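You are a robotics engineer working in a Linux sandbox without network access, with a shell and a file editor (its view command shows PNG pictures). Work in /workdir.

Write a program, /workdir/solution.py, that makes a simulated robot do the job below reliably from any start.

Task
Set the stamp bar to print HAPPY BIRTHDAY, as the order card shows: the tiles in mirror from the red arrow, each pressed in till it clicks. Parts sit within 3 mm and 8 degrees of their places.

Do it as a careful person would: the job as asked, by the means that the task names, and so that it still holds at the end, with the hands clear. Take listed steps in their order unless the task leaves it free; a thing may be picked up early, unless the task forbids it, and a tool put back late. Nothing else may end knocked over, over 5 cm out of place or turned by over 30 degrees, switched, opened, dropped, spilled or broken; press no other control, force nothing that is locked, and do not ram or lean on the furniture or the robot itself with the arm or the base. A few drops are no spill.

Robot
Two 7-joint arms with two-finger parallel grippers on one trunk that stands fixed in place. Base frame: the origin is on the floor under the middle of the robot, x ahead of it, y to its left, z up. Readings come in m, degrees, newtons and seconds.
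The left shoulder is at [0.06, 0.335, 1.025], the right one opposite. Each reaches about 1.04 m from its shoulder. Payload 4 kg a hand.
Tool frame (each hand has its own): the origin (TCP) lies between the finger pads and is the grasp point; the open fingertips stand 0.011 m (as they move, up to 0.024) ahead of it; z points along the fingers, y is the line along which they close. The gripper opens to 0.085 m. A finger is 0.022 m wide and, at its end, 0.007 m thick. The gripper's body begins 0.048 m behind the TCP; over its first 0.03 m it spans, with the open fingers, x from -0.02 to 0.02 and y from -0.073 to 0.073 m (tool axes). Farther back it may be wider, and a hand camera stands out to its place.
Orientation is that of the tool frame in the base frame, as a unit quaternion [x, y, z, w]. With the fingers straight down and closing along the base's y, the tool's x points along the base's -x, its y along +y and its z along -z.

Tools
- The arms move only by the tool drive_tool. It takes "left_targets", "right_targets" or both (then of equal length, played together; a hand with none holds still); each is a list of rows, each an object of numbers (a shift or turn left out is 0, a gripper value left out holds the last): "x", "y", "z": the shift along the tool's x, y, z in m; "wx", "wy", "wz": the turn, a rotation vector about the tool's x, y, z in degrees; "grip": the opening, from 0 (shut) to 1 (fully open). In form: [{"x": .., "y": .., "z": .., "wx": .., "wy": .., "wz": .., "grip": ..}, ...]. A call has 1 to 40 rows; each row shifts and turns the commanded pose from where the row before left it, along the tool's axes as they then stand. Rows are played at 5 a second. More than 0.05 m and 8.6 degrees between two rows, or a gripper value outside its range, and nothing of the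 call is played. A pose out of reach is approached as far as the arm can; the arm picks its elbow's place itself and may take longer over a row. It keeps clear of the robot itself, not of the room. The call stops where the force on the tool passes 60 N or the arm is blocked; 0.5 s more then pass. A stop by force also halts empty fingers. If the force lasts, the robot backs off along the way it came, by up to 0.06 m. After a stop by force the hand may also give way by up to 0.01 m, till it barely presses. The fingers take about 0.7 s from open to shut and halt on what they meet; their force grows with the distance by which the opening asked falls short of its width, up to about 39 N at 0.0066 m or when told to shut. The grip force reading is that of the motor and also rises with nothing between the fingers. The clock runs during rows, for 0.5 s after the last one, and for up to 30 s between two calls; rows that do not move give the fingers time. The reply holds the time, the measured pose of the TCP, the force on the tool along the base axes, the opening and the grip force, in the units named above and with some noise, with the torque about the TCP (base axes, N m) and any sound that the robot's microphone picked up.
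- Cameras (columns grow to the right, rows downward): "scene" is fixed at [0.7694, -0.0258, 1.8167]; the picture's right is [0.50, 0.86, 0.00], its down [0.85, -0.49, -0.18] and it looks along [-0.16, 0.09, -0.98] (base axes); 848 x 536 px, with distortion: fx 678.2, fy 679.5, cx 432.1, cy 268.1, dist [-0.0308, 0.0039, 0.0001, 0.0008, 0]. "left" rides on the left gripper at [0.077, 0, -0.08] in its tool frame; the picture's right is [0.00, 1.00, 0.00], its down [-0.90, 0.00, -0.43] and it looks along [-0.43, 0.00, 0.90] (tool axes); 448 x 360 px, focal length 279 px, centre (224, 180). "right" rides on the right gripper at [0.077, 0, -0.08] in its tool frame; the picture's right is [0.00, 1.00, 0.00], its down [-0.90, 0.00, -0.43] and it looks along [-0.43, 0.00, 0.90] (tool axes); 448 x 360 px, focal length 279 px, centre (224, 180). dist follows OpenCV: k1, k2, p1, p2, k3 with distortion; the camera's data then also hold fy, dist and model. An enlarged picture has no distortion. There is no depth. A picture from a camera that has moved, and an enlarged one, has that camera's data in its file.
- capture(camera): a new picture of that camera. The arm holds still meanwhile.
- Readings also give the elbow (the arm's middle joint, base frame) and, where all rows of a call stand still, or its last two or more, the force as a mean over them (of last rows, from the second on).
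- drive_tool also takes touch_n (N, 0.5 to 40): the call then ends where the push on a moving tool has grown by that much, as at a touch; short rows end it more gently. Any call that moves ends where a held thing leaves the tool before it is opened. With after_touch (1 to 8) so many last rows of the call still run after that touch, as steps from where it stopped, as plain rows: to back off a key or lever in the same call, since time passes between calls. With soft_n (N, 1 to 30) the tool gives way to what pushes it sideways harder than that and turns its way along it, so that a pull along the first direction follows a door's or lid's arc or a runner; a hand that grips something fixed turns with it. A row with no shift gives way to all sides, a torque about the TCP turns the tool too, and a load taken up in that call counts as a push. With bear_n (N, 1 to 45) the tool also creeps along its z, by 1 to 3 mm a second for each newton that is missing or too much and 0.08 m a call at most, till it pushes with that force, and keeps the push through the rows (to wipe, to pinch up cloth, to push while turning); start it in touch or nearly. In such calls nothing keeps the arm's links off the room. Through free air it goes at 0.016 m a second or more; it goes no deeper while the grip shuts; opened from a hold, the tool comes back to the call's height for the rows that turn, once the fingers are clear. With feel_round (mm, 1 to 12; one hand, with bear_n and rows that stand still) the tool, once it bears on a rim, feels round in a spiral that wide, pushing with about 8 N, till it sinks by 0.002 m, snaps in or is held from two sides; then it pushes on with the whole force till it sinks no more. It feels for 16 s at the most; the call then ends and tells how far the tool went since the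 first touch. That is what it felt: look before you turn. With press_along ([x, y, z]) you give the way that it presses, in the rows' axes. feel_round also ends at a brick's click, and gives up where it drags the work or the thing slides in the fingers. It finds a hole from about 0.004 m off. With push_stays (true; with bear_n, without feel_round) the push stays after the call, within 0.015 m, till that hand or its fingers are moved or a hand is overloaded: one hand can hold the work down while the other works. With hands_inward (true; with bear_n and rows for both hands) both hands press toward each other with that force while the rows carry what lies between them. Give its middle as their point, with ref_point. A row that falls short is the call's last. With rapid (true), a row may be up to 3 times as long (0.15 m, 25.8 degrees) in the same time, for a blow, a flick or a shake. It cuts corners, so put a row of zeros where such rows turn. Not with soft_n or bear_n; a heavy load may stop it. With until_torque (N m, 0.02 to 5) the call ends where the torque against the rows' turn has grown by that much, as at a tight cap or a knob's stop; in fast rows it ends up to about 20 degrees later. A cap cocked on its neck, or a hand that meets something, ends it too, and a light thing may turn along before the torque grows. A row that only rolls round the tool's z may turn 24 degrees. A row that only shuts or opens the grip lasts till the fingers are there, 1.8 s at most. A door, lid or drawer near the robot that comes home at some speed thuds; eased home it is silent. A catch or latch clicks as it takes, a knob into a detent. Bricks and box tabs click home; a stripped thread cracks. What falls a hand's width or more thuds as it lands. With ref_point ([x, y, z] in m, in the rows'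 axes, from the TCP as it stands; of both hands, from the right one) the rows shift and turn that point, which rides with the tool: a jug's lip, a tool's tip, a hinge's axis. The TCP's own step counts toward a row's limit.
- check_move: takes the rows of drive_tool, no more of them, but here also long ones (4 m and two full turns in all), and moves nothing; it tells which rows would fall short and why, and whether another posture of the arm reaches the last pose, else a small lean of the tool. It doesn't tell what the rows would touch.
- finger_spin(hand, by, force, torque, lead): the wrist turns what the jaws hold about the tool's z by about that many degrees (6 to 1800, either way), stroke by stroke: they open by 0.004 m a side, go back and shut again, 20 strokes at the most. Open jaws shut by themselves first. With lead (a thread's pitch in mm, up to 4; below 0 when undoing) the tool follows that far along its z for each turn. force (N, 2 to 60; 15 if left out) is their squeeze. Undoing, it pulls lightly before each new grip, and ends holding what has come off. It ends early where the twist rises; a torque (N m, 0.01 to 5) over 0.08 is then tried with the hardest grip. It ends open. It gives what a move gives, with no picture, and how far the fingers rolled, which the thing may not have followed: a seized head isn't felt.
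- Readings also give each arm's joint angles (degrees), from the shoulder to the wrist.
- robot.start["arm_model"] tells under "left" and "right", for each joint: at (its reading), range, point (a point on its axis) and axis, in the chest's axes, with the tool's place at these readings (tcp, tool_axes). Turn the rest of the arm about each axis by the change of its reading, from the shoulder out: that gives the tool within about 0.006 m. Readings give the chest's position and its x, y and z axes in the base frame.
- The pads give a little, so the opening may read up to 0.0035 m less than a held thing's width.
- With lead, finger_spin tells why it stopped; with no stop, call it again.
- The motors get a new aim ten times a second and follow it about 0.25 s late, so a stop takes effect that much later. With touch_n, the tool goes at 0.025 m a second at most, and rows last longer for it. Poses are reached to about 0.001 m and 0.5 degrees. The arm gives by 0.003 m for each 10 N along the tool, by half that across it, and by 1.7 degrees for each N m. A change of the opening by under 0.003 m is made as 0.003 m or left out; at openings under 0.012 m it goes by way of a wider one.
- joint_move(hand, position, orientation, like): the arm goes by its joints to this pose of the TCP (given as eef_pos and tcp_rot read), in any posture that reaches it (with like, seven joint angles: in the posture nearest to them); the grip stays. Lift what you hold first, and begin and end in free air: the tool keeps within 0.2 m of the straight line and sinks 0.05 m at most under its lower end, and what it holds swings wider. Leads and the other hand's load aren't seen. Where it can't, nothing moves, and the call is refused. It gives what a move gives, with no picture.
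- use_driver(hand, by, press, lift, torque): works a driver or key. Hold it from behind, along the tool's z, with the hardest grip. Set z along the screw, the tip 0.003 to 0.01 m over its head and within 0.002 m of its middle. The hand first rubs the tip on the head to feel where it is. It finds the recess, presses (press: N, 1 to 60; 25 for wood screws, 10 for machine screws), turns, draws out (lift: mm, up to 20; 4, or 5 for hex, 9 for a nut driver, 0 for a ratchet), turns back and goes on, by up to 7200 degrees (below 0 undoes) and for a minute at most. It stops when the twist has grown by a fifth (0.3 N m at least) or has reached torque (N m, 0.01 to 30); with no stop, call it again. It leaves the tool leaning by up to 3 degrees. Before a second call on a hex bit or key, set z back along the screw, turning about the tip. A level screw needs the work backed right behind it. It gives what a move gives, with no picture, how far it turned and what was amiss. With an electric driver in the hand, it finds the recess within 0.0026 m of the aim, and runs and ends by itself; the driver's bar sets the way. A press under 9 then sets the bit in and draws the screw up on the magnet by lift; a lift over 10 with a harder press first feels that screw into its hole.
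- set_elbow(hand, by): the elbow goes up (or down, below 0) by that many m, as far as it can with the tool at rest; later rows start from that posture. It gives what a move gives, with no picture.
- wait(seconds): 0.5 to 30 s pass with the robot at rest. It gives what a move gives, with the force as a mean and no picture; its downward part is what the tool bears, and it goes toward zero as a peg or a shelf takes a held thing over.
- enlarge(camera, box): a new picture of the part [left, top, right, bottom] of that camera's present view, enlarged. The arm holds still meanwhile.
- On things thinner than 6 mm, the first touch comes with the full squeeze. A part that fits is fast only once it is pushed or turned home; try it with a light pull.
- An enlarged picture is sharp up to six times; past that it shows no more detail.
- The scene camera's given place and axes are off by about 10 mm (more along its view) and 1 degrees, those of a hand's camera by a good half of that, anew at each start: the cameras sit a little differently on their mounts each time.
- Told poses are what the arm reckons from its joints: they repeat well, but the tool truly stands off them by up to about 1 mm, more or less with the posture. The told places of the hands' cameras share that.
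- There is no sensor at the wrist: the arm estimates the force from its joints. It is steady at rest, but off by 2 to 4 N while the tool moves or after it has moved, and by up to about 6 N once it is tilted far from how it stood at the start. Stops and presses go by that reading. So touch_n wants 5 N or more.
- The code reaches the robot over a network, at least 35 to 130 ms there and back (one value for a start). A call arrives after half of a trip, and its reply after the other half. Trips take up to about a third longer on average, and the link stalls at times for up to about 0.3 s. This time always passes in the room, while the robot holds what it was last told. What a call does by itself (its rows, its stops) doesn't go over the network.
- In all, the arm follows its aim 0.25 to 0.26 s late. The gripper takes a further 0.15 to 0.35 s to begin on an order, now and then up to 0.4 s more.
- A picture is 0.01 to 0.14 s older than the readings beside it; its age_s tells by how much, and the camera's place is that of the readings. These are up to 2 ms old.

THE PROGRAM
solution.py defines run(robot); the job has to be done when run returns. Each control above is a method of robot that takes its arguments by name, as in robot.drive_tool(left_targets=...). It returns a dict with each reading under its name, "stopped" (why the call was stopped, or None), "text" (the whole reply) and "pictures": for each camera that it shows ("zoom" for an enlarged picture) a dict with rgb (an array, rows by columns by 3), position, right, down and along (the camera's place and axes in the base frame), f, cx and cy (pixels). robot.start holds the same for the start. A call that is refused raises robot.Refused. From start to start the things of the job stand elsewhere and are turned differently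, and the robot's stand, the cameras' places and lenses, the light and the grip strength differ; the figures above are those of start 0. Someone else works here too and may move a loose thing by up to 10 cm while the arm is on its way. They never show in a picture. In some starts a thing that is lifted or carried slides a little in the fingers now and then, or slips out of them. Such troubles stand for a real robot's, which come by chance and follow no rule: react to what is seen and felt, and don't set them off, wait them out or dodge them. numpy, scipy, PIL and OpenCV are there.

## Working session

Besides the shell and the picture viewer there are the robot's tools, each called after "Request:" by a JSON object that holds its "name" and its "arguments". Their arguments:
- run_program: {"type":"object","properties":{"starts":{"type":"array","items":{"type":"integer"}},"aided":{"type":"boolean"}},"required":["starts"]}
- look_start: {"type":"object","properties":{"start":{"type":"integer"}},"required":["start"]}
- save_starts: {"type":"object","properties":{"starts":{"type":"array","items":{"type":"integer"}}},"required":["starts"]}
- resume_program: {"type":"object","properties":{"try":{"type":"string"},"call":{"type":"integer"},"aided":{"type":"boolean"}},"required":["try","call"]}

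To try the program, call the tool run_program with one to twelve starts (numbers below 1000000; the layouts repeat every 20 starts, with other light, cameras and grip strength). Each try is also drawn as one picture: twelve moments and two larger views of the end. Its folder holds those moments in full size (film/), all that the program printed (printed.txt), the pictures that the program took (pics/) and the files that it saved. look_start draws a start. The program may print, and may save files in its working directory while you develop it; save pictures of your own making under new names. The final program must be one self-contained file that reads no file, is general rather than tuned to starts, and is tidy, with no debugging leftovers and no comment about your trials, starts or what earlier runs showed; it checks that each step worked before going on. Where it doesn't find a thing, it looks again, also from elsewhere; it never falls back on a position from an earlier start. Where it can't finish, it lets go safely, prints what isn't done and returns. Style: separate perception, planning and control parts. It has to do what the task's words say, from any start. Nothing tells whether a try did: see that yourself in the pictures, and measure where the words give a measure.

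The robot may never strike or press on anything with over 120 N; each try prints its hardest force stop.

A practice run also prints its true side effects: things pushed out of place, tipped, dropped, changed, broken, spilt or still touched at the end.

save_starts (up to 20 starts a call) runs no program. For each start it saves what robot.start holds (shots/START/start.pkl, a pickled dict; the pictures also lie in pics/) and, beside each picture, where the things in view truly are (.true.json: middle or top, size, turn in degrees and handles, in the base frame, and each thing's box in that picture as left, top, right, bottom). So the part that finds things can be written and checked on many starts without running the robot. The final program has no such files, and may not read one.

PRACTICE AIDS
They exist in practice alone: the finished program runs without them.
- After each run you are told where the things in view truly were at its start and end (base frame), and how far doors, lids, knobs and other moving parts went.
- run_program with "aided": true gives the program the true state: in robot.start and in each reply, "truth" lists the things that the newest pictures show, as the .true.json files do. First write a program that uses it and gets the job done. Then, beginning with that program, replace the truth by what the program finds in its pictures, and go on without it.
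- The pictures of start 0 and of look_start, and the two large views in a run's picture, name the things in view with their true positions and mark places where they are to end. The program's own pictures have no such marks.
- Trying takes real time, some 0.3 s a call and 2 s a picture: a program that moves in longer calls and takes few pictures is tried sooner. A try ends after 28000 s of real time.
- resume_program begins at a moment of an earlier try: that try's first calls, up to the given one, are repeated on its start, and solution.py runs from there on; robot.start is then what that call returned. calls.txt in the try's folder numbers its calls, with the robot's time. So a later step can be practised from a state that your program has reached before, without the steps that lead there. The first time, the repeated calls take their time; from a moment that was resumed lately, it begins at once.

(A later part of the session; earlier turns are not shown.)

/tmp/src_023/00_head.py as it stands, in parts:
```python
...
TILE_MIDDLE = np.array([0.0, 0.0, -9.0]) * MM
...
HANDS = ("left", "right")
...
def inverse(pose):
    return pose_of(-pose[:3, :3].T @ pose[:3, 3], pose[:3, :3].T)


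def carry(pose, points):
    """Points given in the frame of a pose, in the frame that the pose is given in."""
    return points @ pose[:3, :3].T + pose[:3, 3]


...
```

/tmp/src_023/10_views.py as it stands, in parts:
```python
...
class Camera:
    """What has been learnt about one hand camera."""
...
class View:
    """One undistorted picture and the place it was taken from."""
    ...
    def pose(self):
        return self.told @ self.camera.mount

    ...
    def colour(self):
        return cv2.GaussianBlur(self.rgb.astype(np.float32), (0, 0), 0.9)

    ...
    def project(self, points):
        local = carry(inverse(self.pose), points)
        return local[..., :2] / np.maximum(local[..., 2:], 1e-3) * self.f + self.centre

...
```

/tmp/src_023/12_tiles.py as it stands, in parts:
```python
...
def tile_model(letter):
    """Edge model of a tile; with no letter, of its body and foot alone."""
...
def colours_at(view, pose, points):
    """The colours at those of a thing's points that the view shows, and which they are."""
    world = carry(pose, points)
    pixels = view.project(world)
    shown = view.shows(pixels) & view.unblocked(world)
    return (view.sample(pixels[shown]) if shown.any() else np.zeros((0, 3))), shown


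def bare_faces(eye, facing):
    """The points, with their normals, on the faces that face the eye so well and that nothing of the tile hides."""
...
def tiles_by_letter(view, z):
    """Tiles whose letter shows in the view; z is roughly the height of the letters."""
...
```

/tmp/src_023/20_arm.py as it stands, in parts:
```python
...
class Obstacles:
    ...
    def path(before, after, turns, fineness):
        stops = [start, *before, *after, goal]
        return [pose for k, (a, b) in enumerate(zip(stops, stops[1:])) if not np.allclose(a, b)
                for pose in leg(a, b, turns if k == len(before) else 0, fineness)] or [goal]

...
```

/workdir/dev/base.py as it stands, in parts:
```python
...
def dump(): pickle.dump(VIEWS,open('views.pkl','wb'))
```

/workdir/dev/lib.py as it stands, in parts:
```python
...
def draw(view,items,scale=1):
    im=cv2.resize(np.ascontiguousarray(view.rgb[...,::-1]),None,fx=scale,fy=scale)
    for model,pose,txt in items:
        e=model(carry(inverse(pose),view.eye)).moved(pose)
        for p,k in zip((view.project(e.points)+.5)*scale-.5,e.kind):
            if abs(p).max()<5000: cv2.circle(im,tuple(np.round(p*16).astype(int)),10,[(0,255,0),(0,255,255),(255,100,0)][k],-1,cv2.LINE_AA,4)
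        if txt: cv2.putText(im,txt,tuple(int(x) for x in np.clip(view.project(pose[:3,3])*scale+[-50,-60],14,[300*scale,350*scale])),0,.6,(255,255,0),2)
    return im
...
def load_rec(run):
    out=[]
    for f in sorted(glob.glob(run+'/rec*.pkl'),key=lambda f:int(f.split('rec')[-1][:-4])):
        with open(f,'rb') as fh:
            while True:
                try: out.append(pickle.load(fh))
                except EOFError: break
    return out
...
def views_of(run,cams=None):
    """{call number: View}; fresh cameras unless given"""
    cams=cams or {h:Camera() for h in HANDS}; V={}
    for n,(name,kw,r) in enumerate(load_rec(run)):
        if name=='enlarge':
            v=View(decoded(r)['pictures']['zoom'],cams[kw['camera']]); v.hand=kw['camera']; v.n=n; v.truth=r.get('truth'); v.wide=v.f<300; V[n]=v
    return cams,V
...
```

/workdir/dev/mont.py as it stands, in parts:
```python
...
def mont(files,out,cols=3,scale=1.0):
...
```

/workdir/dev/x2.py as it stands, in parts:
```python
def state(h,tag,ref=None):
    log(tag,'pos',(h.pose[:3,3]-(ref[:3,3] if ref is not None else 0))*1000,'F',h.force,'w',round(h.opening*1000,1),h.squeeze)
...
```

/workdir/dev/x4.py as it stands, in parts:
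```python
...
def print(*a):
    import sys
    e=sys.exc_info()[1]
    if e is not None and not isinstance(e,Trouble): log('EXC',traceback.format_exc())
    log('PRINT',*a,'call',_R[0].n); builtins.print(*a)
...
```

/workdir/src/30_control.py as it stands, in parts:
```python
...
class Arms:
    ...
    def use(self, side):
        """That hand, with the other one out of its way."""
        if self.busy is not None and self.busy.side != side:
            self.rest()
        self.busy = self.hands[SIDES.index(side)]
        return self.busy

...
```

```bash
cd /workdir; cat dev/rec.py dev/x4.py; ls runs | tr '\n' ' '; du -sh runs; df -h /workdir | tail -1; grep -n "pinkness\|pale_pink\|tints\|\.cast" src/*.py | cut -c1-150
```

```text
# ---- dev recorder
import pickle, time, builtins, traceback
_T=[0.0]
def log(*a):
    with open('log.txt','a') as f: builtins.print(f'[{_T[0]:.0f}]',*a,file=f)
np.set_printoptions(precision=4,suppress=True,linewidth=170)
class _Late(BaseException): pass
class Rec:
    def __init__(s,robot):
        s._r=robot; s.start=robot.start; s.Refused=robot.Refused; s.n=0; s.truth=robot.start.get('truth')
        s._save('start',{},robot.start)
    def _save(s,name,kw,r):
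        r=dict(r); r['pictures']={k:{**v,'rgb':cv2.imencode('.png',np.asarray(v['rgb']))[1]} for k,v in (r.get('pictures') or {}).items() if k!='scene'}
        with open(f'rec{s.n//150}.pkl','ab') as f: pickle.dump((name,kw,r),f)
    def __getattr__(s,name):
        def call(**kw):
            r=getattr(s._r,name)(**kw); s.n+=1; s._save(name,kw,r); _T[0]=r.get('t',_T[0])
            if time.time()-_t0>4200: raise _Late()
            if name=='drive_tool':
                extra=[l[:150] for l in r['text'].split('\n') if not l.startswith(('left_','right_','chest','t:','truth','left joints','right joints'))]
                extra=[l.split(':')[0]+' touch' if 'changed by as much' in l else l for l in extra]
                if extra: log('  #',s.n,kw.get('touch_n',''),extra)
            if name=='check_move' and 'fall short' in r['text']: log('  #',s.n,r['text'][:200])
            return r
        return call
# ---- dev tracing
def _yaw(p): return round(float(np.degrees(np.arctan2(p[1,0],p[0,0]))))
def _t(t): return f'{t.letter}:{t.quality:.2f}{t.middle.round(3)}y{_yaw(t.pose)}t{t.tilt:.0f}' if t else None
def _g(g):
    p=inverse(g.tool); return f'{(p[:3,3]*1000).round(1)} p{np.degrees(np.arctan2(p[0,2],-p[2,2])):.0f} w{g.width*1000:.0f}'
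def _wrap(cls,name,before=None,after=None):
    f=getattr(cls,name) if cls else globals()[name]
    def g(*a,**k):
        if before: before(*a,**k)
        c=time.process_time(); r=f(*a,**k)
        if after: after(r,time.process_time()-c,*a,**k)
        return r
    setattr(cls,name,g) if cls else globals().__setitem__(name,g)
_R=[None]; _t0=time.time()
def _dump(s,name):
    T=s.table; pickle.dump(dict(bar=T.bar,z=T.z,cloud=T.cloud,filled=set(T.filled),tiles=[(x.pose,x.letter,x.quality) for x in T.tiles],cams=[(h.camera.mount,h.camera.cast) for h in s.arms.hands],n=_R[0].n),open(name,'wb'))
def _surveyed(r,c,s):
    _dump(s,'state.pkl'); log('SURVEY call',_R[0].n,'real',round(time.time()-_t0),'cpu',round(c),'bar',s.table.bar[:3,3],_yaw(s.table.bar),len(s.table.tiles),' '.join(map(_t,s.table.tiles)))
    for h in s.arms.hands: log(' lens',((h.lens[:3,3]-LENS_PLACE)*1000).round(1),'mount',(h.camera.mount[:3,3]*1000).round(1),np.degrees(rotation_vector(h.camera.mount[:3,:3])).round(2),h.camera.cast)
_wrap(Scout,'survey',after=_surveyed)
_wrap(Scout,'look_round_bar',after=lambda r,c,s,h:log(' looked round',h.name,len(r),_R[0].n))
_wrap(Scout,'calibrate',after=lambda r,c,s,h,*v:log(' calibrated',h.name,s.table.bar[:3,3],np.degrees(s.table.bar[:2,2]).round(2)))
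_wrap(Setter,'advance',before=lambda s,slot,looks:log('ADVANCE',slot,TEXT[slot],'call',_R[0].n))
_wrap(Setter,'plan',after=lambda p,c,s,t,slot,**k:log(' plan',_t(t),p and f'side {p.side:.0f} cost {p.cost:.1f} {"slot" if p.goal.slot is not None else "PARK "+str(p.goal.pose[:2,3].round(3))} {_g(p.grasp) if p.grasp.square else "ROUGH"} tilt {tilt_of(t.pose@p.grasp.tool):.0f}/{tilt_of(p.goal.place(s.table)@p.grasp.tool):.0f}',f'cpu {c:.1f}'))
_wrap(Scout,'examine',after=lambda r,c,*a:log(' examined',_t(r),'call',_R[0].n))
_wrap(Setter,'pick_up',after=lambda r,c,s,h,*a:log(' picked',_g(s.held),h.opening))
_wrap(None,'grasp_seen',after=lambda r,c,*a:log('  in hand',_R[0].n,'NOT SEEN' if r is None else _g(Grasp(r,0))))
_B=[None]
_wrap(Scout,'follow_bar',before=lambda s,*a,**k:_B.__setitem__(0,s.table.bar),after=lambda r,c,s,*a,**k:log('  bar',_R[0].n,((inverse(_B[0])@s.table.bar)[:3,3]*1000).round(1) if r else 'NOT SEEN'))
_S=[None]
def _height(h): 
    s=_S[0]
    return s.held and min(((inverse(s.table.seat(k))@h.pose@inverse(s.held.tool))[:3,3]*1000 for k in range(14)),key=np.linalg.norm).round(1)
_wrap(Hand,'follow',after=lambda r,c,h,path,*a,**k:k.get('touch_n',0)>=13 and log('  wriggle' if k['touch_n']==13 else '  press',_R[0].n,_height(h),'clicks',h.clicks))
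_wrap(Setter,'put_down',after=lambda r,c,s,h,g:log(' put down',_t(s.table.tiles[-1]) if r else 'NOT DONE'))
_wrap(Hand,'untangle',after=lambda r,c,h:log(' UNTANGLE',_R[0].n))
_wrap(Setter,'press_home',before=lambda *a:log(' PRESS HOME'))
_wrap(Scout,'find_bar_again',before=lambda *a:log(' FIND BAR AGAIN'))
_wrap(Scout,'look_over',after=lambda r,c,s,place,yaws,*a:log(' looked over',np.round(place,3),yaws,'call',_R[0].n,''.join(t.letter or '?' for t in s.table.tiles)))
_wrap(Scout,'proofread',after=lambda r,c,s:log('PROOF',_R[0].n,{k:v if v is None else round(float(v)*1000,1) for k,v in r.items()}))
_wrap(Setter,'__init__',after=lambda r,c,s,robot:_S.__setitem__(0,s))
_wrap(Setter,'recover',before=lambda s,place:_dump(s,f'state{_R[0].n}.pkl'))
def print(*a):
    import sys
    e=sys.exc_info()[1]
    if e is not None and not isinstance(e,Trouble): log('EXC',traceback.format_exc())
    log('PRINT',*a,'call',_R[0].n); builtins.print(*a)
_run=run
def run(robot):
    _R[0]=Rec(robot)
    try: _run(_R[0])
    except _Late: log('PRINT TOO LONG'); builtins.print('dev: too long')
    except Exception: log(traceback.format_exc()); raise
    finally: log('END real',round(time.time()-_t0),'cpu',round(time.process_time()))
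_wrap(None,'bar_move',after=lambda r,c,T,slot:log(' MOVE BAR',T.bar[:3,3],_yaw(T.bar),r and (r[0],r[1].tool[:3,3],r[2]),f'cpu {c:.0f}'))
_wrap(Setter,'make_room',after=lambda r,c,s,slot:log(' MOVED BAR',r,s.table.bar[:3,3],_yaw(s.table.bar),'call',_R[0].n))
002_start0 003_start0 004_start0 005_start17 005_start3 006_start0 007_start0 008_start0 009_start0 010_start0 010_start1 010_start3 010_start6 011_start10 011_start2 011_start3 011_start4 011_start5 011_start7 011_start8 011_start9 012_start4 013_start4 014_start4 015_start4 016_start11 016_start12 016_start13 016_start14 016_start15 016_start16 017_start15 017_start17 017_start22 017_start23 017_start27 017_start28 019_start18 019_start24 019_start25 019_start29 019_start35 019_start38 020_start31 020_start32 020_start33 020_start35 021_start34 021_start36 021_start37 021_start39 022_start36 022_start37 022_start40 022_start41 023_start42 023_start43 023_start44 023_start45 023_start46 023_start47 023_start48 023_start49 024_start46 025_start110 025_start111 025_start112 025_start113 025_start114 025_start115 025_start116 025_start117 025_start118 025_start119 026_start119 027_start116 028_start100 028_start101 028_start102 028_start103 028_start104 028_start105 028_start106 028_start107 028_start108 028_start109 028_start136 028_start139 5.9G	runs
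/dev/vda        252G  7.5G   74G  10% /
src/10_views.py:17:            self.cast = np.median(tint[grey], axis=0)
src/10_views.py:53:    def tints(self, colour):
src/10_views.py:56:        return (logs[..., 0] - logs[..., 1] - float(self.camera.cast[0]) * unburnt,
src/10_views.py:57:                logs[..., 2] - logs[..., 1] - float(self.camera.cast[1]) * unburnt)
src/10_views.py:59:    def pinkness(self, colour):
src/10_views.py:61:        red, blue = self.tints(colour)
src/10_views.py:64:    def pale_pink(self, colour):
src/10_views.py:66:        red, blue = self.tints(colour)
src/11_bar.py:56:    red, _ = view.tints(view.sample(pixels))
src/12_tiles.py:157:                red, _ = view.tints(face)
src/12_tiles.py:158:                votes += list(view.pale_pink(face) & (red < np.median(red) + 0.17))
src/12_tiles.py:170:            values.append(np.percentile(view.pinkness(colour), 85))
src/12_tiles.py:184:        redness = view.tints(colour)[0]
src/12_tiles.py:336:    pink = view.pinkness(view.colour).astype(np.float32)
src/12_tiles.py:378:        pink = view.pinkness(small)
src/12_tiles.py:379:        pale = view.pale_pink(small).astype(np.float32)
src/12_tiles.py:545:    pink = view.pinkness(colour)
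src/12_tiles.py:546:    red, blue = view.tints(colour)
```

```bash
cd /workdir; cat dev/mont.py; cat > dev/t.py <<'E'
exec(open('/workdir/dev/lib.py').read())
ims=[]
for run,calls in (('028_start136',(266,269,362,365)),('028_start100',(179,182,377,380))):
    st=pickle.load(open(f'runs/{run}/state.pkl','rb')); cams={h:Camera(*c) for h,c in zip(HANDS,st['cams'])}
    _,V=views_of('runs/'+run,cams)
    ims+=[np.ascontiguousarray(V[n].rgb[...,::-1]) for n in calls]
cv2.imwrite('dev/m.png',np.vstack([np.hstack(ims[:4]),np.hstack(ims[4:])]))
E
python dev/t.py; grep -h SURVEY runs/028_*/log.txt | cut -c1-70; grep -h " lens" runs/02[58]_*/log.txt | sed 's/.*\] \[/[/' | tr '\n' ' '
```

```text
import sys,cv2,numpy as np,os
def mont(files,out,cols=3,scale=1.0):
    ims=[]
    for f in files:
        im=cv2.imread(f) if isinstance(f,str) else f
        im=cv2.resize(im,None,fx=scale,fy=scale,interpolation=cv2.INTER_CUBIC if scale>1 else cv2.INTER_AREA)
        if isinstance(f,str): cv2.putText(im,os.path.basename(f)[:-4],(3,12),0,0.4,(0,255,255),1)
        ims.append(im)
    h=max(i.shape[0] for i in ims);w=max(i.shape[1] for i in ims)
    rows=(len(ims)+cols-1)//cols
    M=np.zeros((rows*h,cols*w,3),np.uint8)
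    for k,im in enumerate(ims): M[k//cols*h:k//cols*h+im.shape[0],k%cols*w:k%cols*w+im.shape[1]]=im
    cv2.imwrite(out,M)
if __name__=='__main__':
    mont(sys.argv[4:],sys.argv[1],int(sys.argv[2]),float(sys.argv[3]))
[315] SURVEY call 152 real 1444 cpu 193 bar [0.6508 0.0798 0.7792] -90
[324] SURVEY call 155 real 1471 cpu 204 bar [0.5343 0.0507 0.7803] 106
[341] SURVEY call 156 real 1595 cpu 224 bar [0.5498 0.0303 0.7803] -90
[289] SURVEY call 141 real 1310 cpu 179 bar [0.5727 0.0637 0.7805] -64
[339] SURVEY call 154 real 1589 cpu 226 bar [ 0.4349 -0.071   0.781 ] 
[407] SURVEY call 194 real 1907 cpu 292 bar [0.4887 0.0123 0.7795] -86
[308] SURVEY call 140 real 1417 cpu 196 bar [ 0.5633 -0.0724  0.7792] 
[371] SURVEY call 167 real 1645 cpu 257 bar [ 0.4646 -0.0349  0.7796] 
[426] SURVEY call 178 real 1979 cpu 314 bar [ 0.4596 -0.0774  0.781 ] 
[300] SURVEY call 138 real 1306 cpu 180 bar [0.6689 0.083  0.7802] -93
[293] SURVEY call 140 real 1157 cpu 174 bar [0.4854 0.0461 0.7797] -85
[266] SURVEY call 133 real 1074 cpu 160 bar [0.5818 0.0252 0.7791] -91
[-0.0245  0.0522] [ 0.0214 -0.0927] [0.0235 0.0556] [0.0303 0.0245] [-0.0206  0.0403] [ 0.0087 -0.0896] [-0.0676  0.1233] [ 0.0192 -0.0374] [0.0152 0.0216] [ 0.0536 -0.0375] [-0.041   0.0793] [ 0.0099 -0.0192] [-0.0237  0.0441] [ 0.0645 -0.0537] [-0.0728  0.1183] [0.0092 0.0127] [-0.0253  0.0639] [-0.0392 -0.1005] [0.0476 0.0233] [ 0.0504 -0.0728] [0.0168 0.0326] [ 0.0358 -0.1023] [ 0.0248 -0.0124] [ 0.0345 -0.1178] [-0.0164  0.0398] [ 0.0268 -0.0785] [-0.06    0.0966] [-0.019  -0.0433] [-0.0174  0.0673] [ 0.0313 -0.0325] [-0.058   0.0707] [-0.0492 -0.0228] [0.0268 0.0209] [-0.0132 -0.0146] [-0.0066  0.0465] [ 0.0305 -0.0313] [0.0065 0.0179] [ 0.0449 -0.055 ] [-0.044  0.052] [ 0.0172 -0.1074] [-0.063   0.0356] [ 0.0039 -0.0717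] [-0.008   0.0476] [ 0.0234 -0.0893] 
```

View /workdir/dev/m.png

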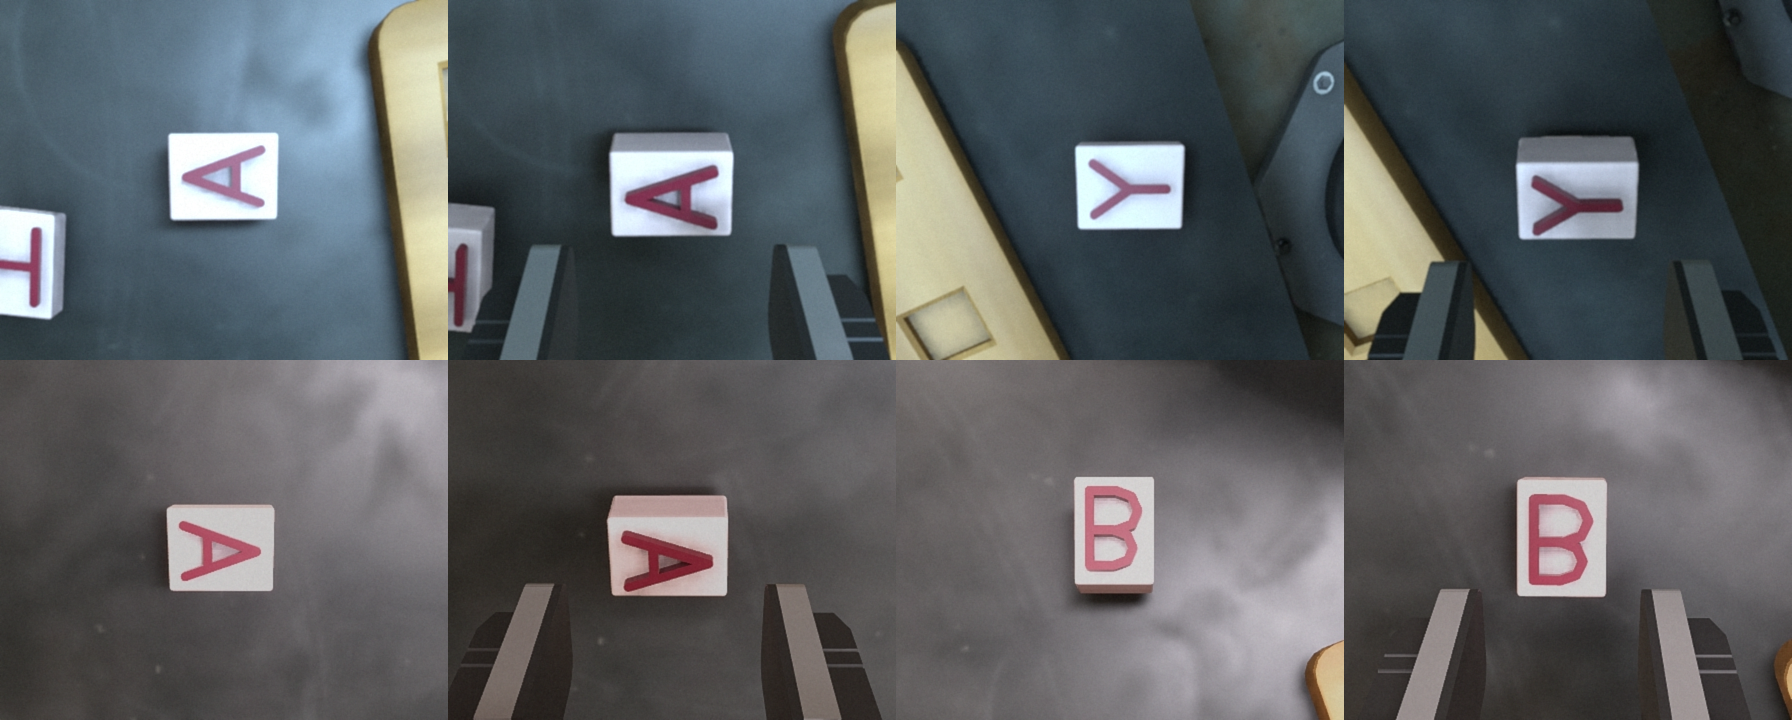

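Request:
{"name": "save_starts", "arguments": {"starts": [1000,1001,1002,1003,1004,1005,1006,1007,1008,1009,1010,1011,1012,1013,1014,1015,1016,1017,1018,1019]}}

```text
shots/1000: start.pkl, pics/000_scene.true.json, pics/000_right.true.json, pics/000_left.true.json
shots/1001: start.pkl, pics/000_scene.true.json, pics/000_right.true.json, pics/000_left.true.json
shots/1002: start.pkl, pics/000_scene.true.json, pics/000_right.true.json, pics/000_left.true.json
shots/1003: start.pkl, pics/000_scene.true.json, pics/000_right.true.json, pics/000_left.true.json
shots/1004: start.pkl, pics/000_scene.true.json, pics/000_right.true.json, pics/000_left.true.json
shots/1005: start.pkl, pics/000_scene.true.json, pics/000_right.true.json, pics/000_left.true.json
shots/1006: start.pkl, pics/000_scene.true.json, pics/000_right.true.json, pics/000_left.true.json
shots/1007: start.pkl, pics/000_scene.true.json, pics/000_right.true.json, pics/000_left.true.json
shots/1008: start.pkl, pics/000_scene.true.json, pics/000_right.true.json, pics/000_left.true.json
shots/1009: start.pkl, pics/000_scene.true.json, pics/000_right.true.json, pics/000_left.true.json
shots/1010: start.pkl, pics/000_scene.true.json, pics/000_right.true.json, pics/000_left.true.json
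shots/1011: start.pkl, pics/000_scene.true.json, pics/000_right.true.json, pics/000_left.true.json
shots/1012: start.pkl, pics/000_scene.true.json, pics/000_right.true.json, pics/000_left.true.json
shots/1013: start.pkl, pics/000_scene.true.json, pics/000_right.true.json, pics/000_left.true.json
shots/1014: start.pkl, pics/000_scene.true.json, pics/000_right.true.json, pics/000_left.true.json
shots/1015: start.pkl, pics/000_scene.true.json, pics/000_right.true.json, pics/000_left.true.json
shots/1016: start.pkl, pics/000_scene.true.json, pics/000_right.true.json, pics/000_left.true.json
shots/1017: start.pkl, pics/000_scene.true.json, pics/000_right.true.json, pics/000_left.true.json
shots/1018: start.pkl, pics/000_scene.true.json, pics/000_right.true.json, pics/000_left.true.json
shots/1019: start.pkl, pics/000_scene.true.json, pics/000_right.true.json, pics/000_left.true.json
```

```bash
cd /workdir; ls runs/028_start100 | tr '\n' ' '; python - <<'E'
import json
d=json.load(open('/workdir/shots/1000/pics/000_scene.true.json')); print(type(d), json.dumps(d)[:900])
e=json.load(open('/workdir/shots/0/pics/000_scene.true.json')); print(json.dumps(e)[:400])
E
cat src/14_table.py | sed -n 1,115p
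```

```text
calls.txt film film.png log.txt pics printed.txt rec0.pkl rec1.pkl rec2.pkl rec3.pkl rec4.pkl rec5.pkl rec6.pkl rec7.pkl solution.py state.pkl state1019.pkl state182.pkl state245.pkl state380.pkl state635.pkl state731.pkl <class 'dict'> {"time_s": 0.0, "things": [{"name": "stamp bar", "centre": [0.65, 0.08, 0.769], "size": [0.345, 0.046, 0.019], "yaw": -90.0, "tilt": 0, "foot_top_z": [0.76, 0.779], "box": [463, 216, 542, 338]}, {"name": "stamp tile", "centre": [0.596, 0.119, 0.773], "size": [0.02, 0.027, 0.022], "yaw": 65.0, "tilt": 9, "foot_top_z": [0.759, 0.786], "box": [450, 249, 469, 266]}, {"name": "stamp tile", "centre": [0.562, 0.525, 0.771], "size": [0.02, 0.027, 0.022], "yaw": -175.0, "tilt": 0, "foot_top_z": [0.76, 0.782], "box": [402, 162, 414, 176]}, {"name": "stamp tile", "centre": [0.68, -0.307, 0.771], "size": [0.02, 0.027, 0.022], "yaw": 17.0, "tilt": 0, "foot_top_z": [0.76, 0.782], "box": [595, 428, 626, 459]}, {"name": "stamp tile", "centre": [0.526, -0.325, 0.771], "size": [0.02, 0.027, 0.022], "yaw": 17.0, "tilt": 0, "foot_top_z": [0.76, 0.782], "box": [466, 459, 496, 492]}, {"name": "stamp tile", "c
{"time_s": 0.0, "things": [{"name": "stamp bar", "centre": [0.65, 0.08, 0.769], "size": [0.345, 0.046, 0.019], "yaw": -90.0, "tilt": 0, "foot_top_z": [0.76, 0.779], "box": [354, 221, 563, 357]}, {"name": "stamp tile", "centre": [0.596, 0.119, 0.773], "size": [0.02, 0.027, 0.022], "yaw": 65.0, "tilt": 9, "foot_top_z": [0.759, 0.786], "box": [457, 236, 472, 256]}, {"name": "stamp tile", "centre": [0
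def with_tall_things_filled_in(cloud, table_z):
    """Tall things show only in part from above, so each is taken for a full column."""
    heights = cloud[:, 2] - table_z
    low, tall, middling = cloud[heights <= 0.14], cloud[heights > 0.14], cloud[heights > 0.045, :2]
    tall = tall[cKDTree(tall[:, :2]).query_ball_point(tall[:, :2], 0.05, return_length=True) >= 20]
    if not len(tall):
        return low
    around = 0.012 * np.array([about(Z, turn)[:2, 0] for turn in range(0, 360, 60)])
    base = [middling[cKDTree(tall[:, :2]).query(middling)[0] < 0.04], (tall[:, None, :2] + around).reshape(-1, 2)]
    base = thinned(np.vstack(base), 0.012)
    levels = np.linspace(table_z + 0.02, max(np.percentile(tall[:, 2], 98) + 0.01, table_z + 0.28), 18)
    return np.vstack([low, *(np.column_stack([base, np.full(len(base), z)]) for z in levels)])


TILE_POINTS = np.vstack([box_edge_samples(box, 3.0 * MM)[:, 0] for box in (TILE_BODY, TILE_FOOT, TILE_RELIEF)])
BAR_POINTS = np.array(list(itertools.product(np.linspace(*BAR_BOX[:, 0], 87), np.linspace(*BAR_BOX[:, 1], 7), [0.0])))


@dataclass
class Table:
    """What is known of the table and of the things on it."""
    z: float = TABLE_Z
    bar: np.ndarray = None
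    filled: set = field(default_factory=set)
    tiles: list = field(default_factory=list)          # the loose ones
    cloud: np.ndarray = None                           # edge points of everything else
    phantoms: list = field(default_factory=list)       # sightings that a closer look did not bear out
    ground: list = field(default_factory=list)         # places where a tile has lain
    bad_spots: list = field(default_factory=list)      # places that would not take a tile

    def seat(self, slot):
        return self.bar @ seat_in_bar(slot)

    def inland(self, leeway=0.0):
        """The area round the bar, as (low corner, high corner), where a dropped tile has no edge to bounce over."""
        return grown(self.bar[:2, 3] + [[-0.02, -0.25], [0.12, 0.25]], leeway)

    def turning_areas(self):
        """Where a carried tile is best turned: anywhere inland, or else over one of a few places there."""
        places = self.bar[:2, 3] + list(itertools.product((-0.02, -0.06), (0.0, 0.1, -0.1, 0.2, -0.2)))
        return [self.inland(), self.inland(0.05), *zip(places, places)]

    def set_tiles(self):
        return [Tile(self.seat(slot), TEXT[slot], checked=True) for slot in self.filled]

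    def note_tile(self, tile):
        """Enters a sighting in place of the earlier ones of that tile, unless it only shows less of the same."""
        known = self.tile_at(tile.middle)
        if known and known.letter and not tile.letter and np.linalg.norm(known.middle - tile.middle) < 0.007:
            return
        if all(np.linalg.norm(tile.middle - other.middle) > 0.012 for other in self.set_tiles()):
            self.tiles = [t for t in self.tiles if np.linalg.norm(t.middle - tile.middle) > 0.015] + [tile]
            if tile.sure:
                self.cloud = self.cloud[~tile.touches(self.cloud)]
                self.ground.append(tile.middle[:2])

    def doubt(self, slot):
        """Takes the slot's tile for a loose one until it has been looked at again."""
        self.filled.discard(slot)
        self.note_tile(Tile(self.seat(slot), TEXT[slot], 1.2))

    def adopt(self, tile, slot):
        """Takes a loose tile that sits in its slot for a set one. It shows where the bar is by now."""
        self.forget(tile)
        self.filled.add(slot)
        self.bar = shifted(self.bar, (tile.pose - self.seat(slot))[:3, 3] * [1.0, 1.0, 0.0])

    def is_news(self, tile):
        """Whether a sighting adds to what is known, and is not one that has twice proved false."""
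        if known := self.tile_at(tile.middle):
            return tile.quality > known.quality and not (known.checked and known.letter)
        alike = [np.linalg.norm(tile.middle - t.middle) < 0.008 and tile.letter == t.letter for t in self.phantoms]
        return sum(alike) < 2 and all(np.linalg.norm(tile.middle - t.middle) > 0.012 for t in self.set_tiles())

    def sits_in(self, tile, slot):
        """Whether the tile stands in its slot and at most wants pressing. On the bar's top it would stand higher."""
        seat = self.seat(slot)
        offset, angle = carry(inverse(seat), tile.pose[:3, 3]), gap_between(tile.pose, seat)[1]
        if TEXT[slot] in HALF_TURN_ALIKE:
            angle = min(angle, 180.0 - angle)
        return tile.letter == TEXT[slot] and angle < 10.0 and np.linalg.norm(offset / [9.0, 9.0, 4.5]) < MM

    def doubtful_tiles(self):
        """Loose tiles that may turn out to bear another letter than is known of them, the likeliest first."""
        known = [tile.letter for tile in self.tiles + self.set_tiles()]
        blank = [tile for tile in self.tiles if tile.letter is None]
        misread = [tile for tile in self.tiles if tile.letter and not tile.checked and (
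            tile.quality < 1.0 or known.count(tile.letter) > max(TEXT.count(tile.letter), 1))]
        return sorted(blank, key=lambda tile: -tile.quality) + sorted(misread, key=lambda tile: tile.quality)

    def tile_at(self, point):
        near = [t for t in self.tiles if np.linalg.norm(t.middle - point) < 0.016]
        return min(near, key=lambda t: np.linalg.norm(t.middle - point), default=None)

    def forget(self, tile):
        self.tiles = [t for t in self.tiles if t is not tile]

    def shows_flat(self, point):
        """Whether the survey found only flat things, such as the card's print, round the point."""
        heights = self.cloud[np.linalg.norm(self.cloud[:, :2] - point[:2], axis=1) < 0.01, 2] - self.z
        heights = heights[heights < 0.06]
        return len(heights) >= 5 and np.percentile(heights, 80) < 0.013

    def known_points(self, without=None, with_bar=True):
        """Points on the tiles and the bar."""
        tiles = [t for t in self.tiles if t.sure and t is not without] + (self.set_tiles() if with_bar else [])
        bar = carry(self.bar, BAR_POINTS if with_bar else BAR_POINTS[:0])
        return np.vstack([bar, *(carry(t.pose, TILE_POINTS) for t in tiles)])

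    def unexplained(self, spots):
        """The spots that no tile with a known letter accounts for."""
        known = np.reshape([t.middle for t in self.tiles + self.set_tiles() if t.letter], (-1, 3))
        return spots[~(np.linalg.norm(spots[:, None] - known, axis=2) < 0.021).any(axis=1)]
```

```bash
cd /workdir; cp -r src /tmp/src_028; cat > dev/mkds.py <<'E'
exec(open('/workdir/dev/lib.py').read())
import json,re
rng=np.random.default_rng(0); seen=set(); os.makedirs('dev/ds',exist_ok=True)
for run in sorted(glob.glob('runs/0[12]*'),reverse=True):
    s=int(run.split('start')[1])
    if s in seen or not os.path.exists(run+'/state.pkl') or not glob.glob(run+'/rec*.pkl'): continue
    st=pickle.load(open(run+'/state.pkl','rb'))
    if 'cams' not in st or 'n' not in st: continue
    rec=load_rec(run)
    if len(rec)<st['n']+20 or rec[0][2].get('t',0)>1: continue
    seen.add(s)
    if os.path.exists(f'dev/ds/{s}.pkl'): continue
    things=json.load(open(f'shots/{s%20}/pics/000_scene.true.json'))['things']
    log=open(run+'/log.txt').read()
    ex=[int(m) for m in re.findall(r'examined .* call (\d+)',log)]+[int(m) for m in re.findall(r'not where it was call (\d+)',log)]
    zooms=[n for n,(name,kw,r) in enumerate(rec) if name=='enlarge' and r['pictures']['zoom']['f']>300]
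    wides=[n for n,(name,kw,r) in enumerate(rec) if name=='enlarge' and r['pictures']['zoom']['f']<=300 and n<st['n']]
    sv=[n for n in zooms if n<=st['n']]
    exs=[]
    for e in ex:
        k=[n for n in zooms if n<=e][-2:]; exs+=k
    items=[dict(n=n,kind=kind,hand=rec[n][1]['camera'],pic=rec[n][2]['pictures']['zoom']) for kind,ns in (('survey',sv),('examine',sorted(set(exs))),('wide',wides[:36])) for n in ns]
    pickle.dump(dict(run=run,start=s,cams=st['cams'],z=st['z'],bar=st['bar'],things=things,items=items),open(f'dev/ds/{s}.pkl','wb'))
    print(s,len(sv),len(exs),end='; ')
E
python dev/mkds.py; du -sh dev/ds; python - <<'E'
import json
for s in range(0,20): print(s,sum(t['name']=='stamp tile' for t in json.load(open(f'/workdir/shots/{s}/pics/000_scene.true.json'))['things']),end='; ')
E
```

```text
139 30 44; 136 36 34; 109 33 42; 108 75 36; 107 64 38; 106 37 32; 105 90 32; 104 51 34; 103 37 56; 102 52 34; 101 53 44; 100 48 48; 119 32 38; 118 33 30; 117 41 34; 116 29 28; 115 42 34; 114 27 40; 113 29 36; 112 37 34; 111 57 30; 110 36 40; 49 37 42; 48 88 38; 47 80 36; 46 76 44; 45 49 32; 44 48 32; 43 36 38; 42 32 30; 41 23 44; 40 29 48; 37 39 40; 36 45 36; 39 35 38; 34 39 36; 35 44 36; 33 35 100; 32 32 40; 31 79 30; 38 29 34; 29 41 46; 25 40 32; 24 53 30; 18 31 30; 1.1G	dev/ds
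0 14; 1 14; 2 14; 3 15; 4 14; 5 14; 6 14; 7 14; 8 14; 9 15; 10 15; 11 15; 12 15; 13 14; 14 14; 15 14; 16 14; 17 14; 18 14; 19 15; 
```

```bash
cd /workdir; cat >> dev/lib.py <<'E'

def ds_views(path,kinds=('survey','examine'),most=12):
    d=pickle.load(open(path,'rb')); cams={h:Camera(*c) for h,c in zip(HANDS,d['cams'])}
    for kind in kinds:
        its=[i for i in d['items'] if i['kind']==kind]
        for k in np.unique(np.linspace(0,len(its)-1,min(most,len(its))).round().astype(int)):
            i=its[k]; v=View({**i['pic'],'rgb':cv2.imdecode(i['pic']['rgb'],1)},cams[i['hand']]); v.n,v.kind,v.hand,v.start=i['n'],kind,i['hand'],d['start']
            yield d,v
def ds_view(s,n):
    for d,v in ds_views(f'/workdir/dev/ds/{s}.pkl',('survey','examine','wide'),999):
        if v.n==n: return d,v
def true_tiles(d): return np.array([t['centre'] for t in d['things'] if t['name']=='stamp tile'])
E
cat > dev/e1.py <<'E'
exec(open('/workdir/dev/lib.py').read())
old=pink_share; pink_share=lambda v,p:1.0
out=[]; k=int(sys.argv[1])
for f in sorted(glob.glob('dev/ds/*.pkl'))[k::2]:
    for d,v in ds_views(f):
        for t in tiles_by_letter(v,d['z']+.021):
            pts,nrm=bare_faces(carry(inverse(t.pose),v.eye),.2); col,sh=colours_at(v,t.pose,pts)
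            out.append(dict(s=v.start,n=v.n,kind=v.kind,hand=v.hand,letter=t.letter,q=t.quality,pose=t.pose,low=t.lowest-d['z'],old=old([v],t.pose),col=col,nrm=nrm[sh],cast=v.camera.cast,
                 lev=np.percentile(v.colour[...,1],[25,50,75,90,99,99.9]),miss=np.linalg.norm(true_tiles(d)-t.middle,axis=1).min()))
    pickle.dump(out,open(f'/tmp/e1_{k}.pkl','wb'))
E
export OMP_NUM_THREADS=1 OPENBLAS_NUM_THREADS=1; time (python dev/e1.py 0 & python dev/e1.py 1; wait)
```

```text
real	6m16.897s
user	11m9.639s
sys	0m1.668s
```

```bash
cd /workdir; cat > dev/t.py <<'E'
exec(open('/workdir/dev/lib.py').read())
R=sum((pickle.load(open(f'/tmp/e1_{k}.pkl','rb')) for k in (0,1)),[])
S=[r for r in R if -0.006<r['low']<0.045]
print(len(R),len(S),'rejected by old gate',sum(r['old']<=.75 for r in S))
from collections import Counter
print('rejected per start',Counter((r['s'],r['hand'][0]) for r in S if r['old']<=.75))
print('old<.9 per start',Counter((r['s'],r['hand'][0]) for r in S if r['old']<=.9))
print('rejected, far from a true place:',[(r['s'],r['n'],r['letter'],round(r['q'],2),round(r['low']*1000),round(r['miss']*1000),round(r['old'],2)) for r in S if r['old']<=.75 and r['miss']>.012])
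print('non standing',len(R)-len(S),np.percentile([r['low'] for r in R if not -0.006<r['low']<0.045],[0,10,50,90,100]),sum(r['old']<=.75 for r in R if not -0.006<r['low']<0.045))
import matplotlib; matplotlib.use('Agg'); import matplotlib.pyplot as plt
fig,ax=plt.subplots(2,2,figsize=(15,11))
for r in S:
    for a in range(3):
        c=r['col'][r['nrm'][:,a]!=0]
        if len(c)>3:
            c=np.median(c,axis=0); l=np.log(c+12); t=np.array([l[0]-l[1],l[2]-l[1]]); u=np.clip((255-c[1])/55,0,1); r.setdefault('f',[]).append((a,*(t-r['cast']*u),c[1],r['lev'][1],r['lev'][5]))
F=np.array([f for r in S for f in r.get('f',[])])
for k,m in enumerate((F[:,0]==2,F[:,0]!=2)):
    ax[0,k].scatter(F[m,1],F[m,2],c=F[m,3],s=6,cmap='jet'); ax[0,k].grid(); ax[0,k].set_xlim(-.2,.6); ax[0,k].set_ylim(-.3,.4)
    ax[1,k].scatter(F[m,1],F[m,3]/(F[m,4]+10),c=F[m,3]/F[m,5],s=6,cmap='jet'); ax[1,k].grid(); ax[1,k].set_xlim(-.2,.6)
plt.tight_layout(); plt.savefig('dev/m.png',dpi=80)
E
python dev/t.py
```

```text
1152 869 rejected by old gate 43
rejected per start Counter({(100, 'l'): 5, (106, 'r'): 3, (136, 'l'): 3, (104, 'r'): 2, (37, 'r'): 2, (45, 'l'): 2, (38, 'r'): 2, (100, 'r'): 1, (106, 'l'): 1, (112, 'l'): 1, (114, 'l'): 1, (116, 'l'): 1, (118, 'r'): 1, (18, 'r'): 1, (25, 'l'): 1, (33, 'r'): 1, (35, 'l'): 1, (39, 'r'): 1, (41, 'l'): 1, (47, 'r'): 1, (101, 'r'): 1, (107, 'r'): 1, (109, 'r'): 1, (111, 'r'): 1, (117, 'l'): 1, (117, 'r'): 1, (119, 'r'): 1, (139, 'r'): 1, (36, 'r'): 1, (40, 'l'): 1, (46, 'r'): 1})
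old<.9 per start Counter({(100, 'l'): 6, (136, 'l'): 4, (106, 'r'): 3, (118, 'r'): 3, (37, 'r'): 3, (104, 'r'): 2, (41, 'r'): 2, (45, 'l'): 2, (109, 'r'): 2, (117, 'l'): 2, (38, 'r'): 2, (40, 'l'): 2, (46, 'r'): 2, (100, 'r'): 1, (106, 'l'): 1, (108, 'l'): 1, (112, 'l'): 1, (114, 'r'): 1, (114, 'l'): 1, (116, 'l'): 1, (18, 'r'): 1, (25, 'l'): 1, (33, 'r'): 1, (35, 'l'): 1, (39, 'r'): 1, (41, 'l'): 1, (47, 'r'): 1, (101, 'r'): 1, (107, 'r'): 1, (111, 'r'): 1, (117, 'r'): 1, (119, 'r'): 1, (139, 'r'): 1, (32, 'r'): 1, (36, 'r'): 1})
rejected, far from a true place: [(100, 122, 'E', np.float64(1.16), 5, 136, np.float64(0.69)), (104, 255, 'P', np.float64(1.08), 10, 189, np.float64(0.72)), (104, 494, 'H', np.float64(1.07), 8, 131, np.float64(0.67)), (106, 135, 'A', np.float64(1.04), -5, 30, np.float64(0.73)), (106, 135, 'P', np.float64(0.94), -6, 23, np.float64(0.47)), (106, 209, 'A', np.float64(0.94), -6, 32, np.float64(0.47)), (106, 414, 'P', np.float64(0.9), -5, 17, np.float64(0.32)), (112, 128, 'T', np.float64(0.87), -6, 37, np.float64(0.68)), (114, 359, 'Y', np.float64(0.9), -2, 23, np.float64(0.21)), (116, 145, 'I', np.float64(0.88), 14, 33, np.float64(0.56)), (118, 255, 'A', np.float64(0.75), 4, 15, np.float64(0.73)), (18, 259, 'A', np.float64(0.74), -3, 19, np.float64(0.46)), (25, 134, 'T', np.float64(0.99), 5, 25, np.float64(0.46)), (33, 130, 'A', np.float64(0.72), 34, 46, np.float64(0.25)), (35, 133, 'A', np.float64(0.99), -4, 22, np.float64(0.65)), (37, 138, 'P', np.float64(1.01), -3, 31, np.float64(0.41)), (37, 138, 'A', np.float64(1.0), 2, 33, np.float64(0.41)), (39, 286, 'P', np.float64(1.05), 7, 74, np.float64(0.69)), (41, 598, 'H', np.float64(1.01), 4, 161, np.float64(0.7)), (45, 137, 'A', np.float64(1.03), -1, 35, np.float64(0.41)), (45, 137, 'T', np.float64(0.99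), 7, 27, np.float64(0.49)), (47, 174, 'P', np.float64(1.0), 0, 34, np.float64(0.44)), (101, 391, 'A', np.float64(0.73), 10, 130, np.float64(0.57)), (107, 159, 'P', np.float64(0.99), -1, 33, np.float64(0.41)), (109, 115, 'A', np.float64(0.76), 42, 58, np.float64(0.48)), (111, 158, '*', np.float64(0.97), -3, 47, np.float64(0.47)), (117, 304, 'E', np.float64(0.91), 3, 85, np.float64(0.72)), (117, 448, 'T', np.float64(1.11), 10, 60, np.float64(0.72)), (119, 252, 'A', np.float64(0.77), 11, 30, np.float64(0.59)), (139, 267, 'A', np.float64(0.77), 7, 30, np.float64(0.52)), (36, 544, 'H', np.float64(1.04), 6, 70, np.float64(0.75)), (38, 118, 'A', np.float64(0.78), 31, 121, np.float64(0.11)), (40, 637, 'T', np.float64(1.03), 9, 61, np.float64(0.71)), (46, 463, 'A', np.float64(0.74), 9, 12, np.float64(0.71))]
non standing 283 [-0.066  -0.0298 -0.0184 -0.0106  0.0655] 68Traceback (most recent call last):
  File "/workdir/dev/t.py", line 10, in <module>
    import matplotlib; matplotlib.use('Agg'); import matplotlib.pyplot as plt
    ^^^^^^^^^^^^^^^^^
ModuleNotFoundError: No module named 'matplotlib'
```

```bash
cd /workdir; cat >> dev/lib.py <<'E'

def crop_of(v,pose,txt,model=None,size=200,half=.03):
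    c=v.project(carry(pose,TILE_MIDDLE)); r=half*v.f/np.linalg.norm(pose[:3,3]-v.eye)
    im=draw(v,[(model,pose,None)] if model else [],1)
    M=np.array([[size/2/r,0,size/2-c[0]*size/2/r],[0,size/2/r,size/2-c[1]*size/2/r]])
    im=cv2.warpAffine(im,M,(size,size)); 
    for col,th in (((0,0,0),3),((0,255,255),1)): cv2.putText(im,txt,(2,12),0,.42,col,th)
    return im
def get_views(keys):
    out={}
    for s in sorted({s for s,n in keys}):
        d=pickle.load(open(f'/workdir/dev/ds/{s}.pkl','rb')); cams={h:Camera(*c) for h,c in zip(HANDS,d['cams'])}
        for i in d['items']:
            if (s,i['n']) in keys:
                v=View({**i['pic'],'rgb':cv2.imdecode(i['pic']['rgb'],1)},cams[i['hand']]); v.z=d['z']; out[s,i['n']]=v
    return out
E
cat > dev/t.py <<'E'
exec(open('/workdir/dev/lib.py').read())
R=sum((pickle.load(open(f'/tmp/e1_{k}.pkl','rb')) for k in (0,1)),[])
S=sorted([r for r in R if -0.006<r['low']<0.045 and r['old']<=.75],key=lambda r:r['q'])
V=get_views({(r['s'],r['n']) for r in S})
mont([crop_of(V[r['s'],r['n']],r['pose'],f"{r['s']}:{r['n']} {r['letter']} q{r['q']:.2f} p{r['old']:.2f}",tile_model(r['letter'])) for r in S],'dev/m.png',9)
E
python dev/t.py
```

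```text
(no output)
```

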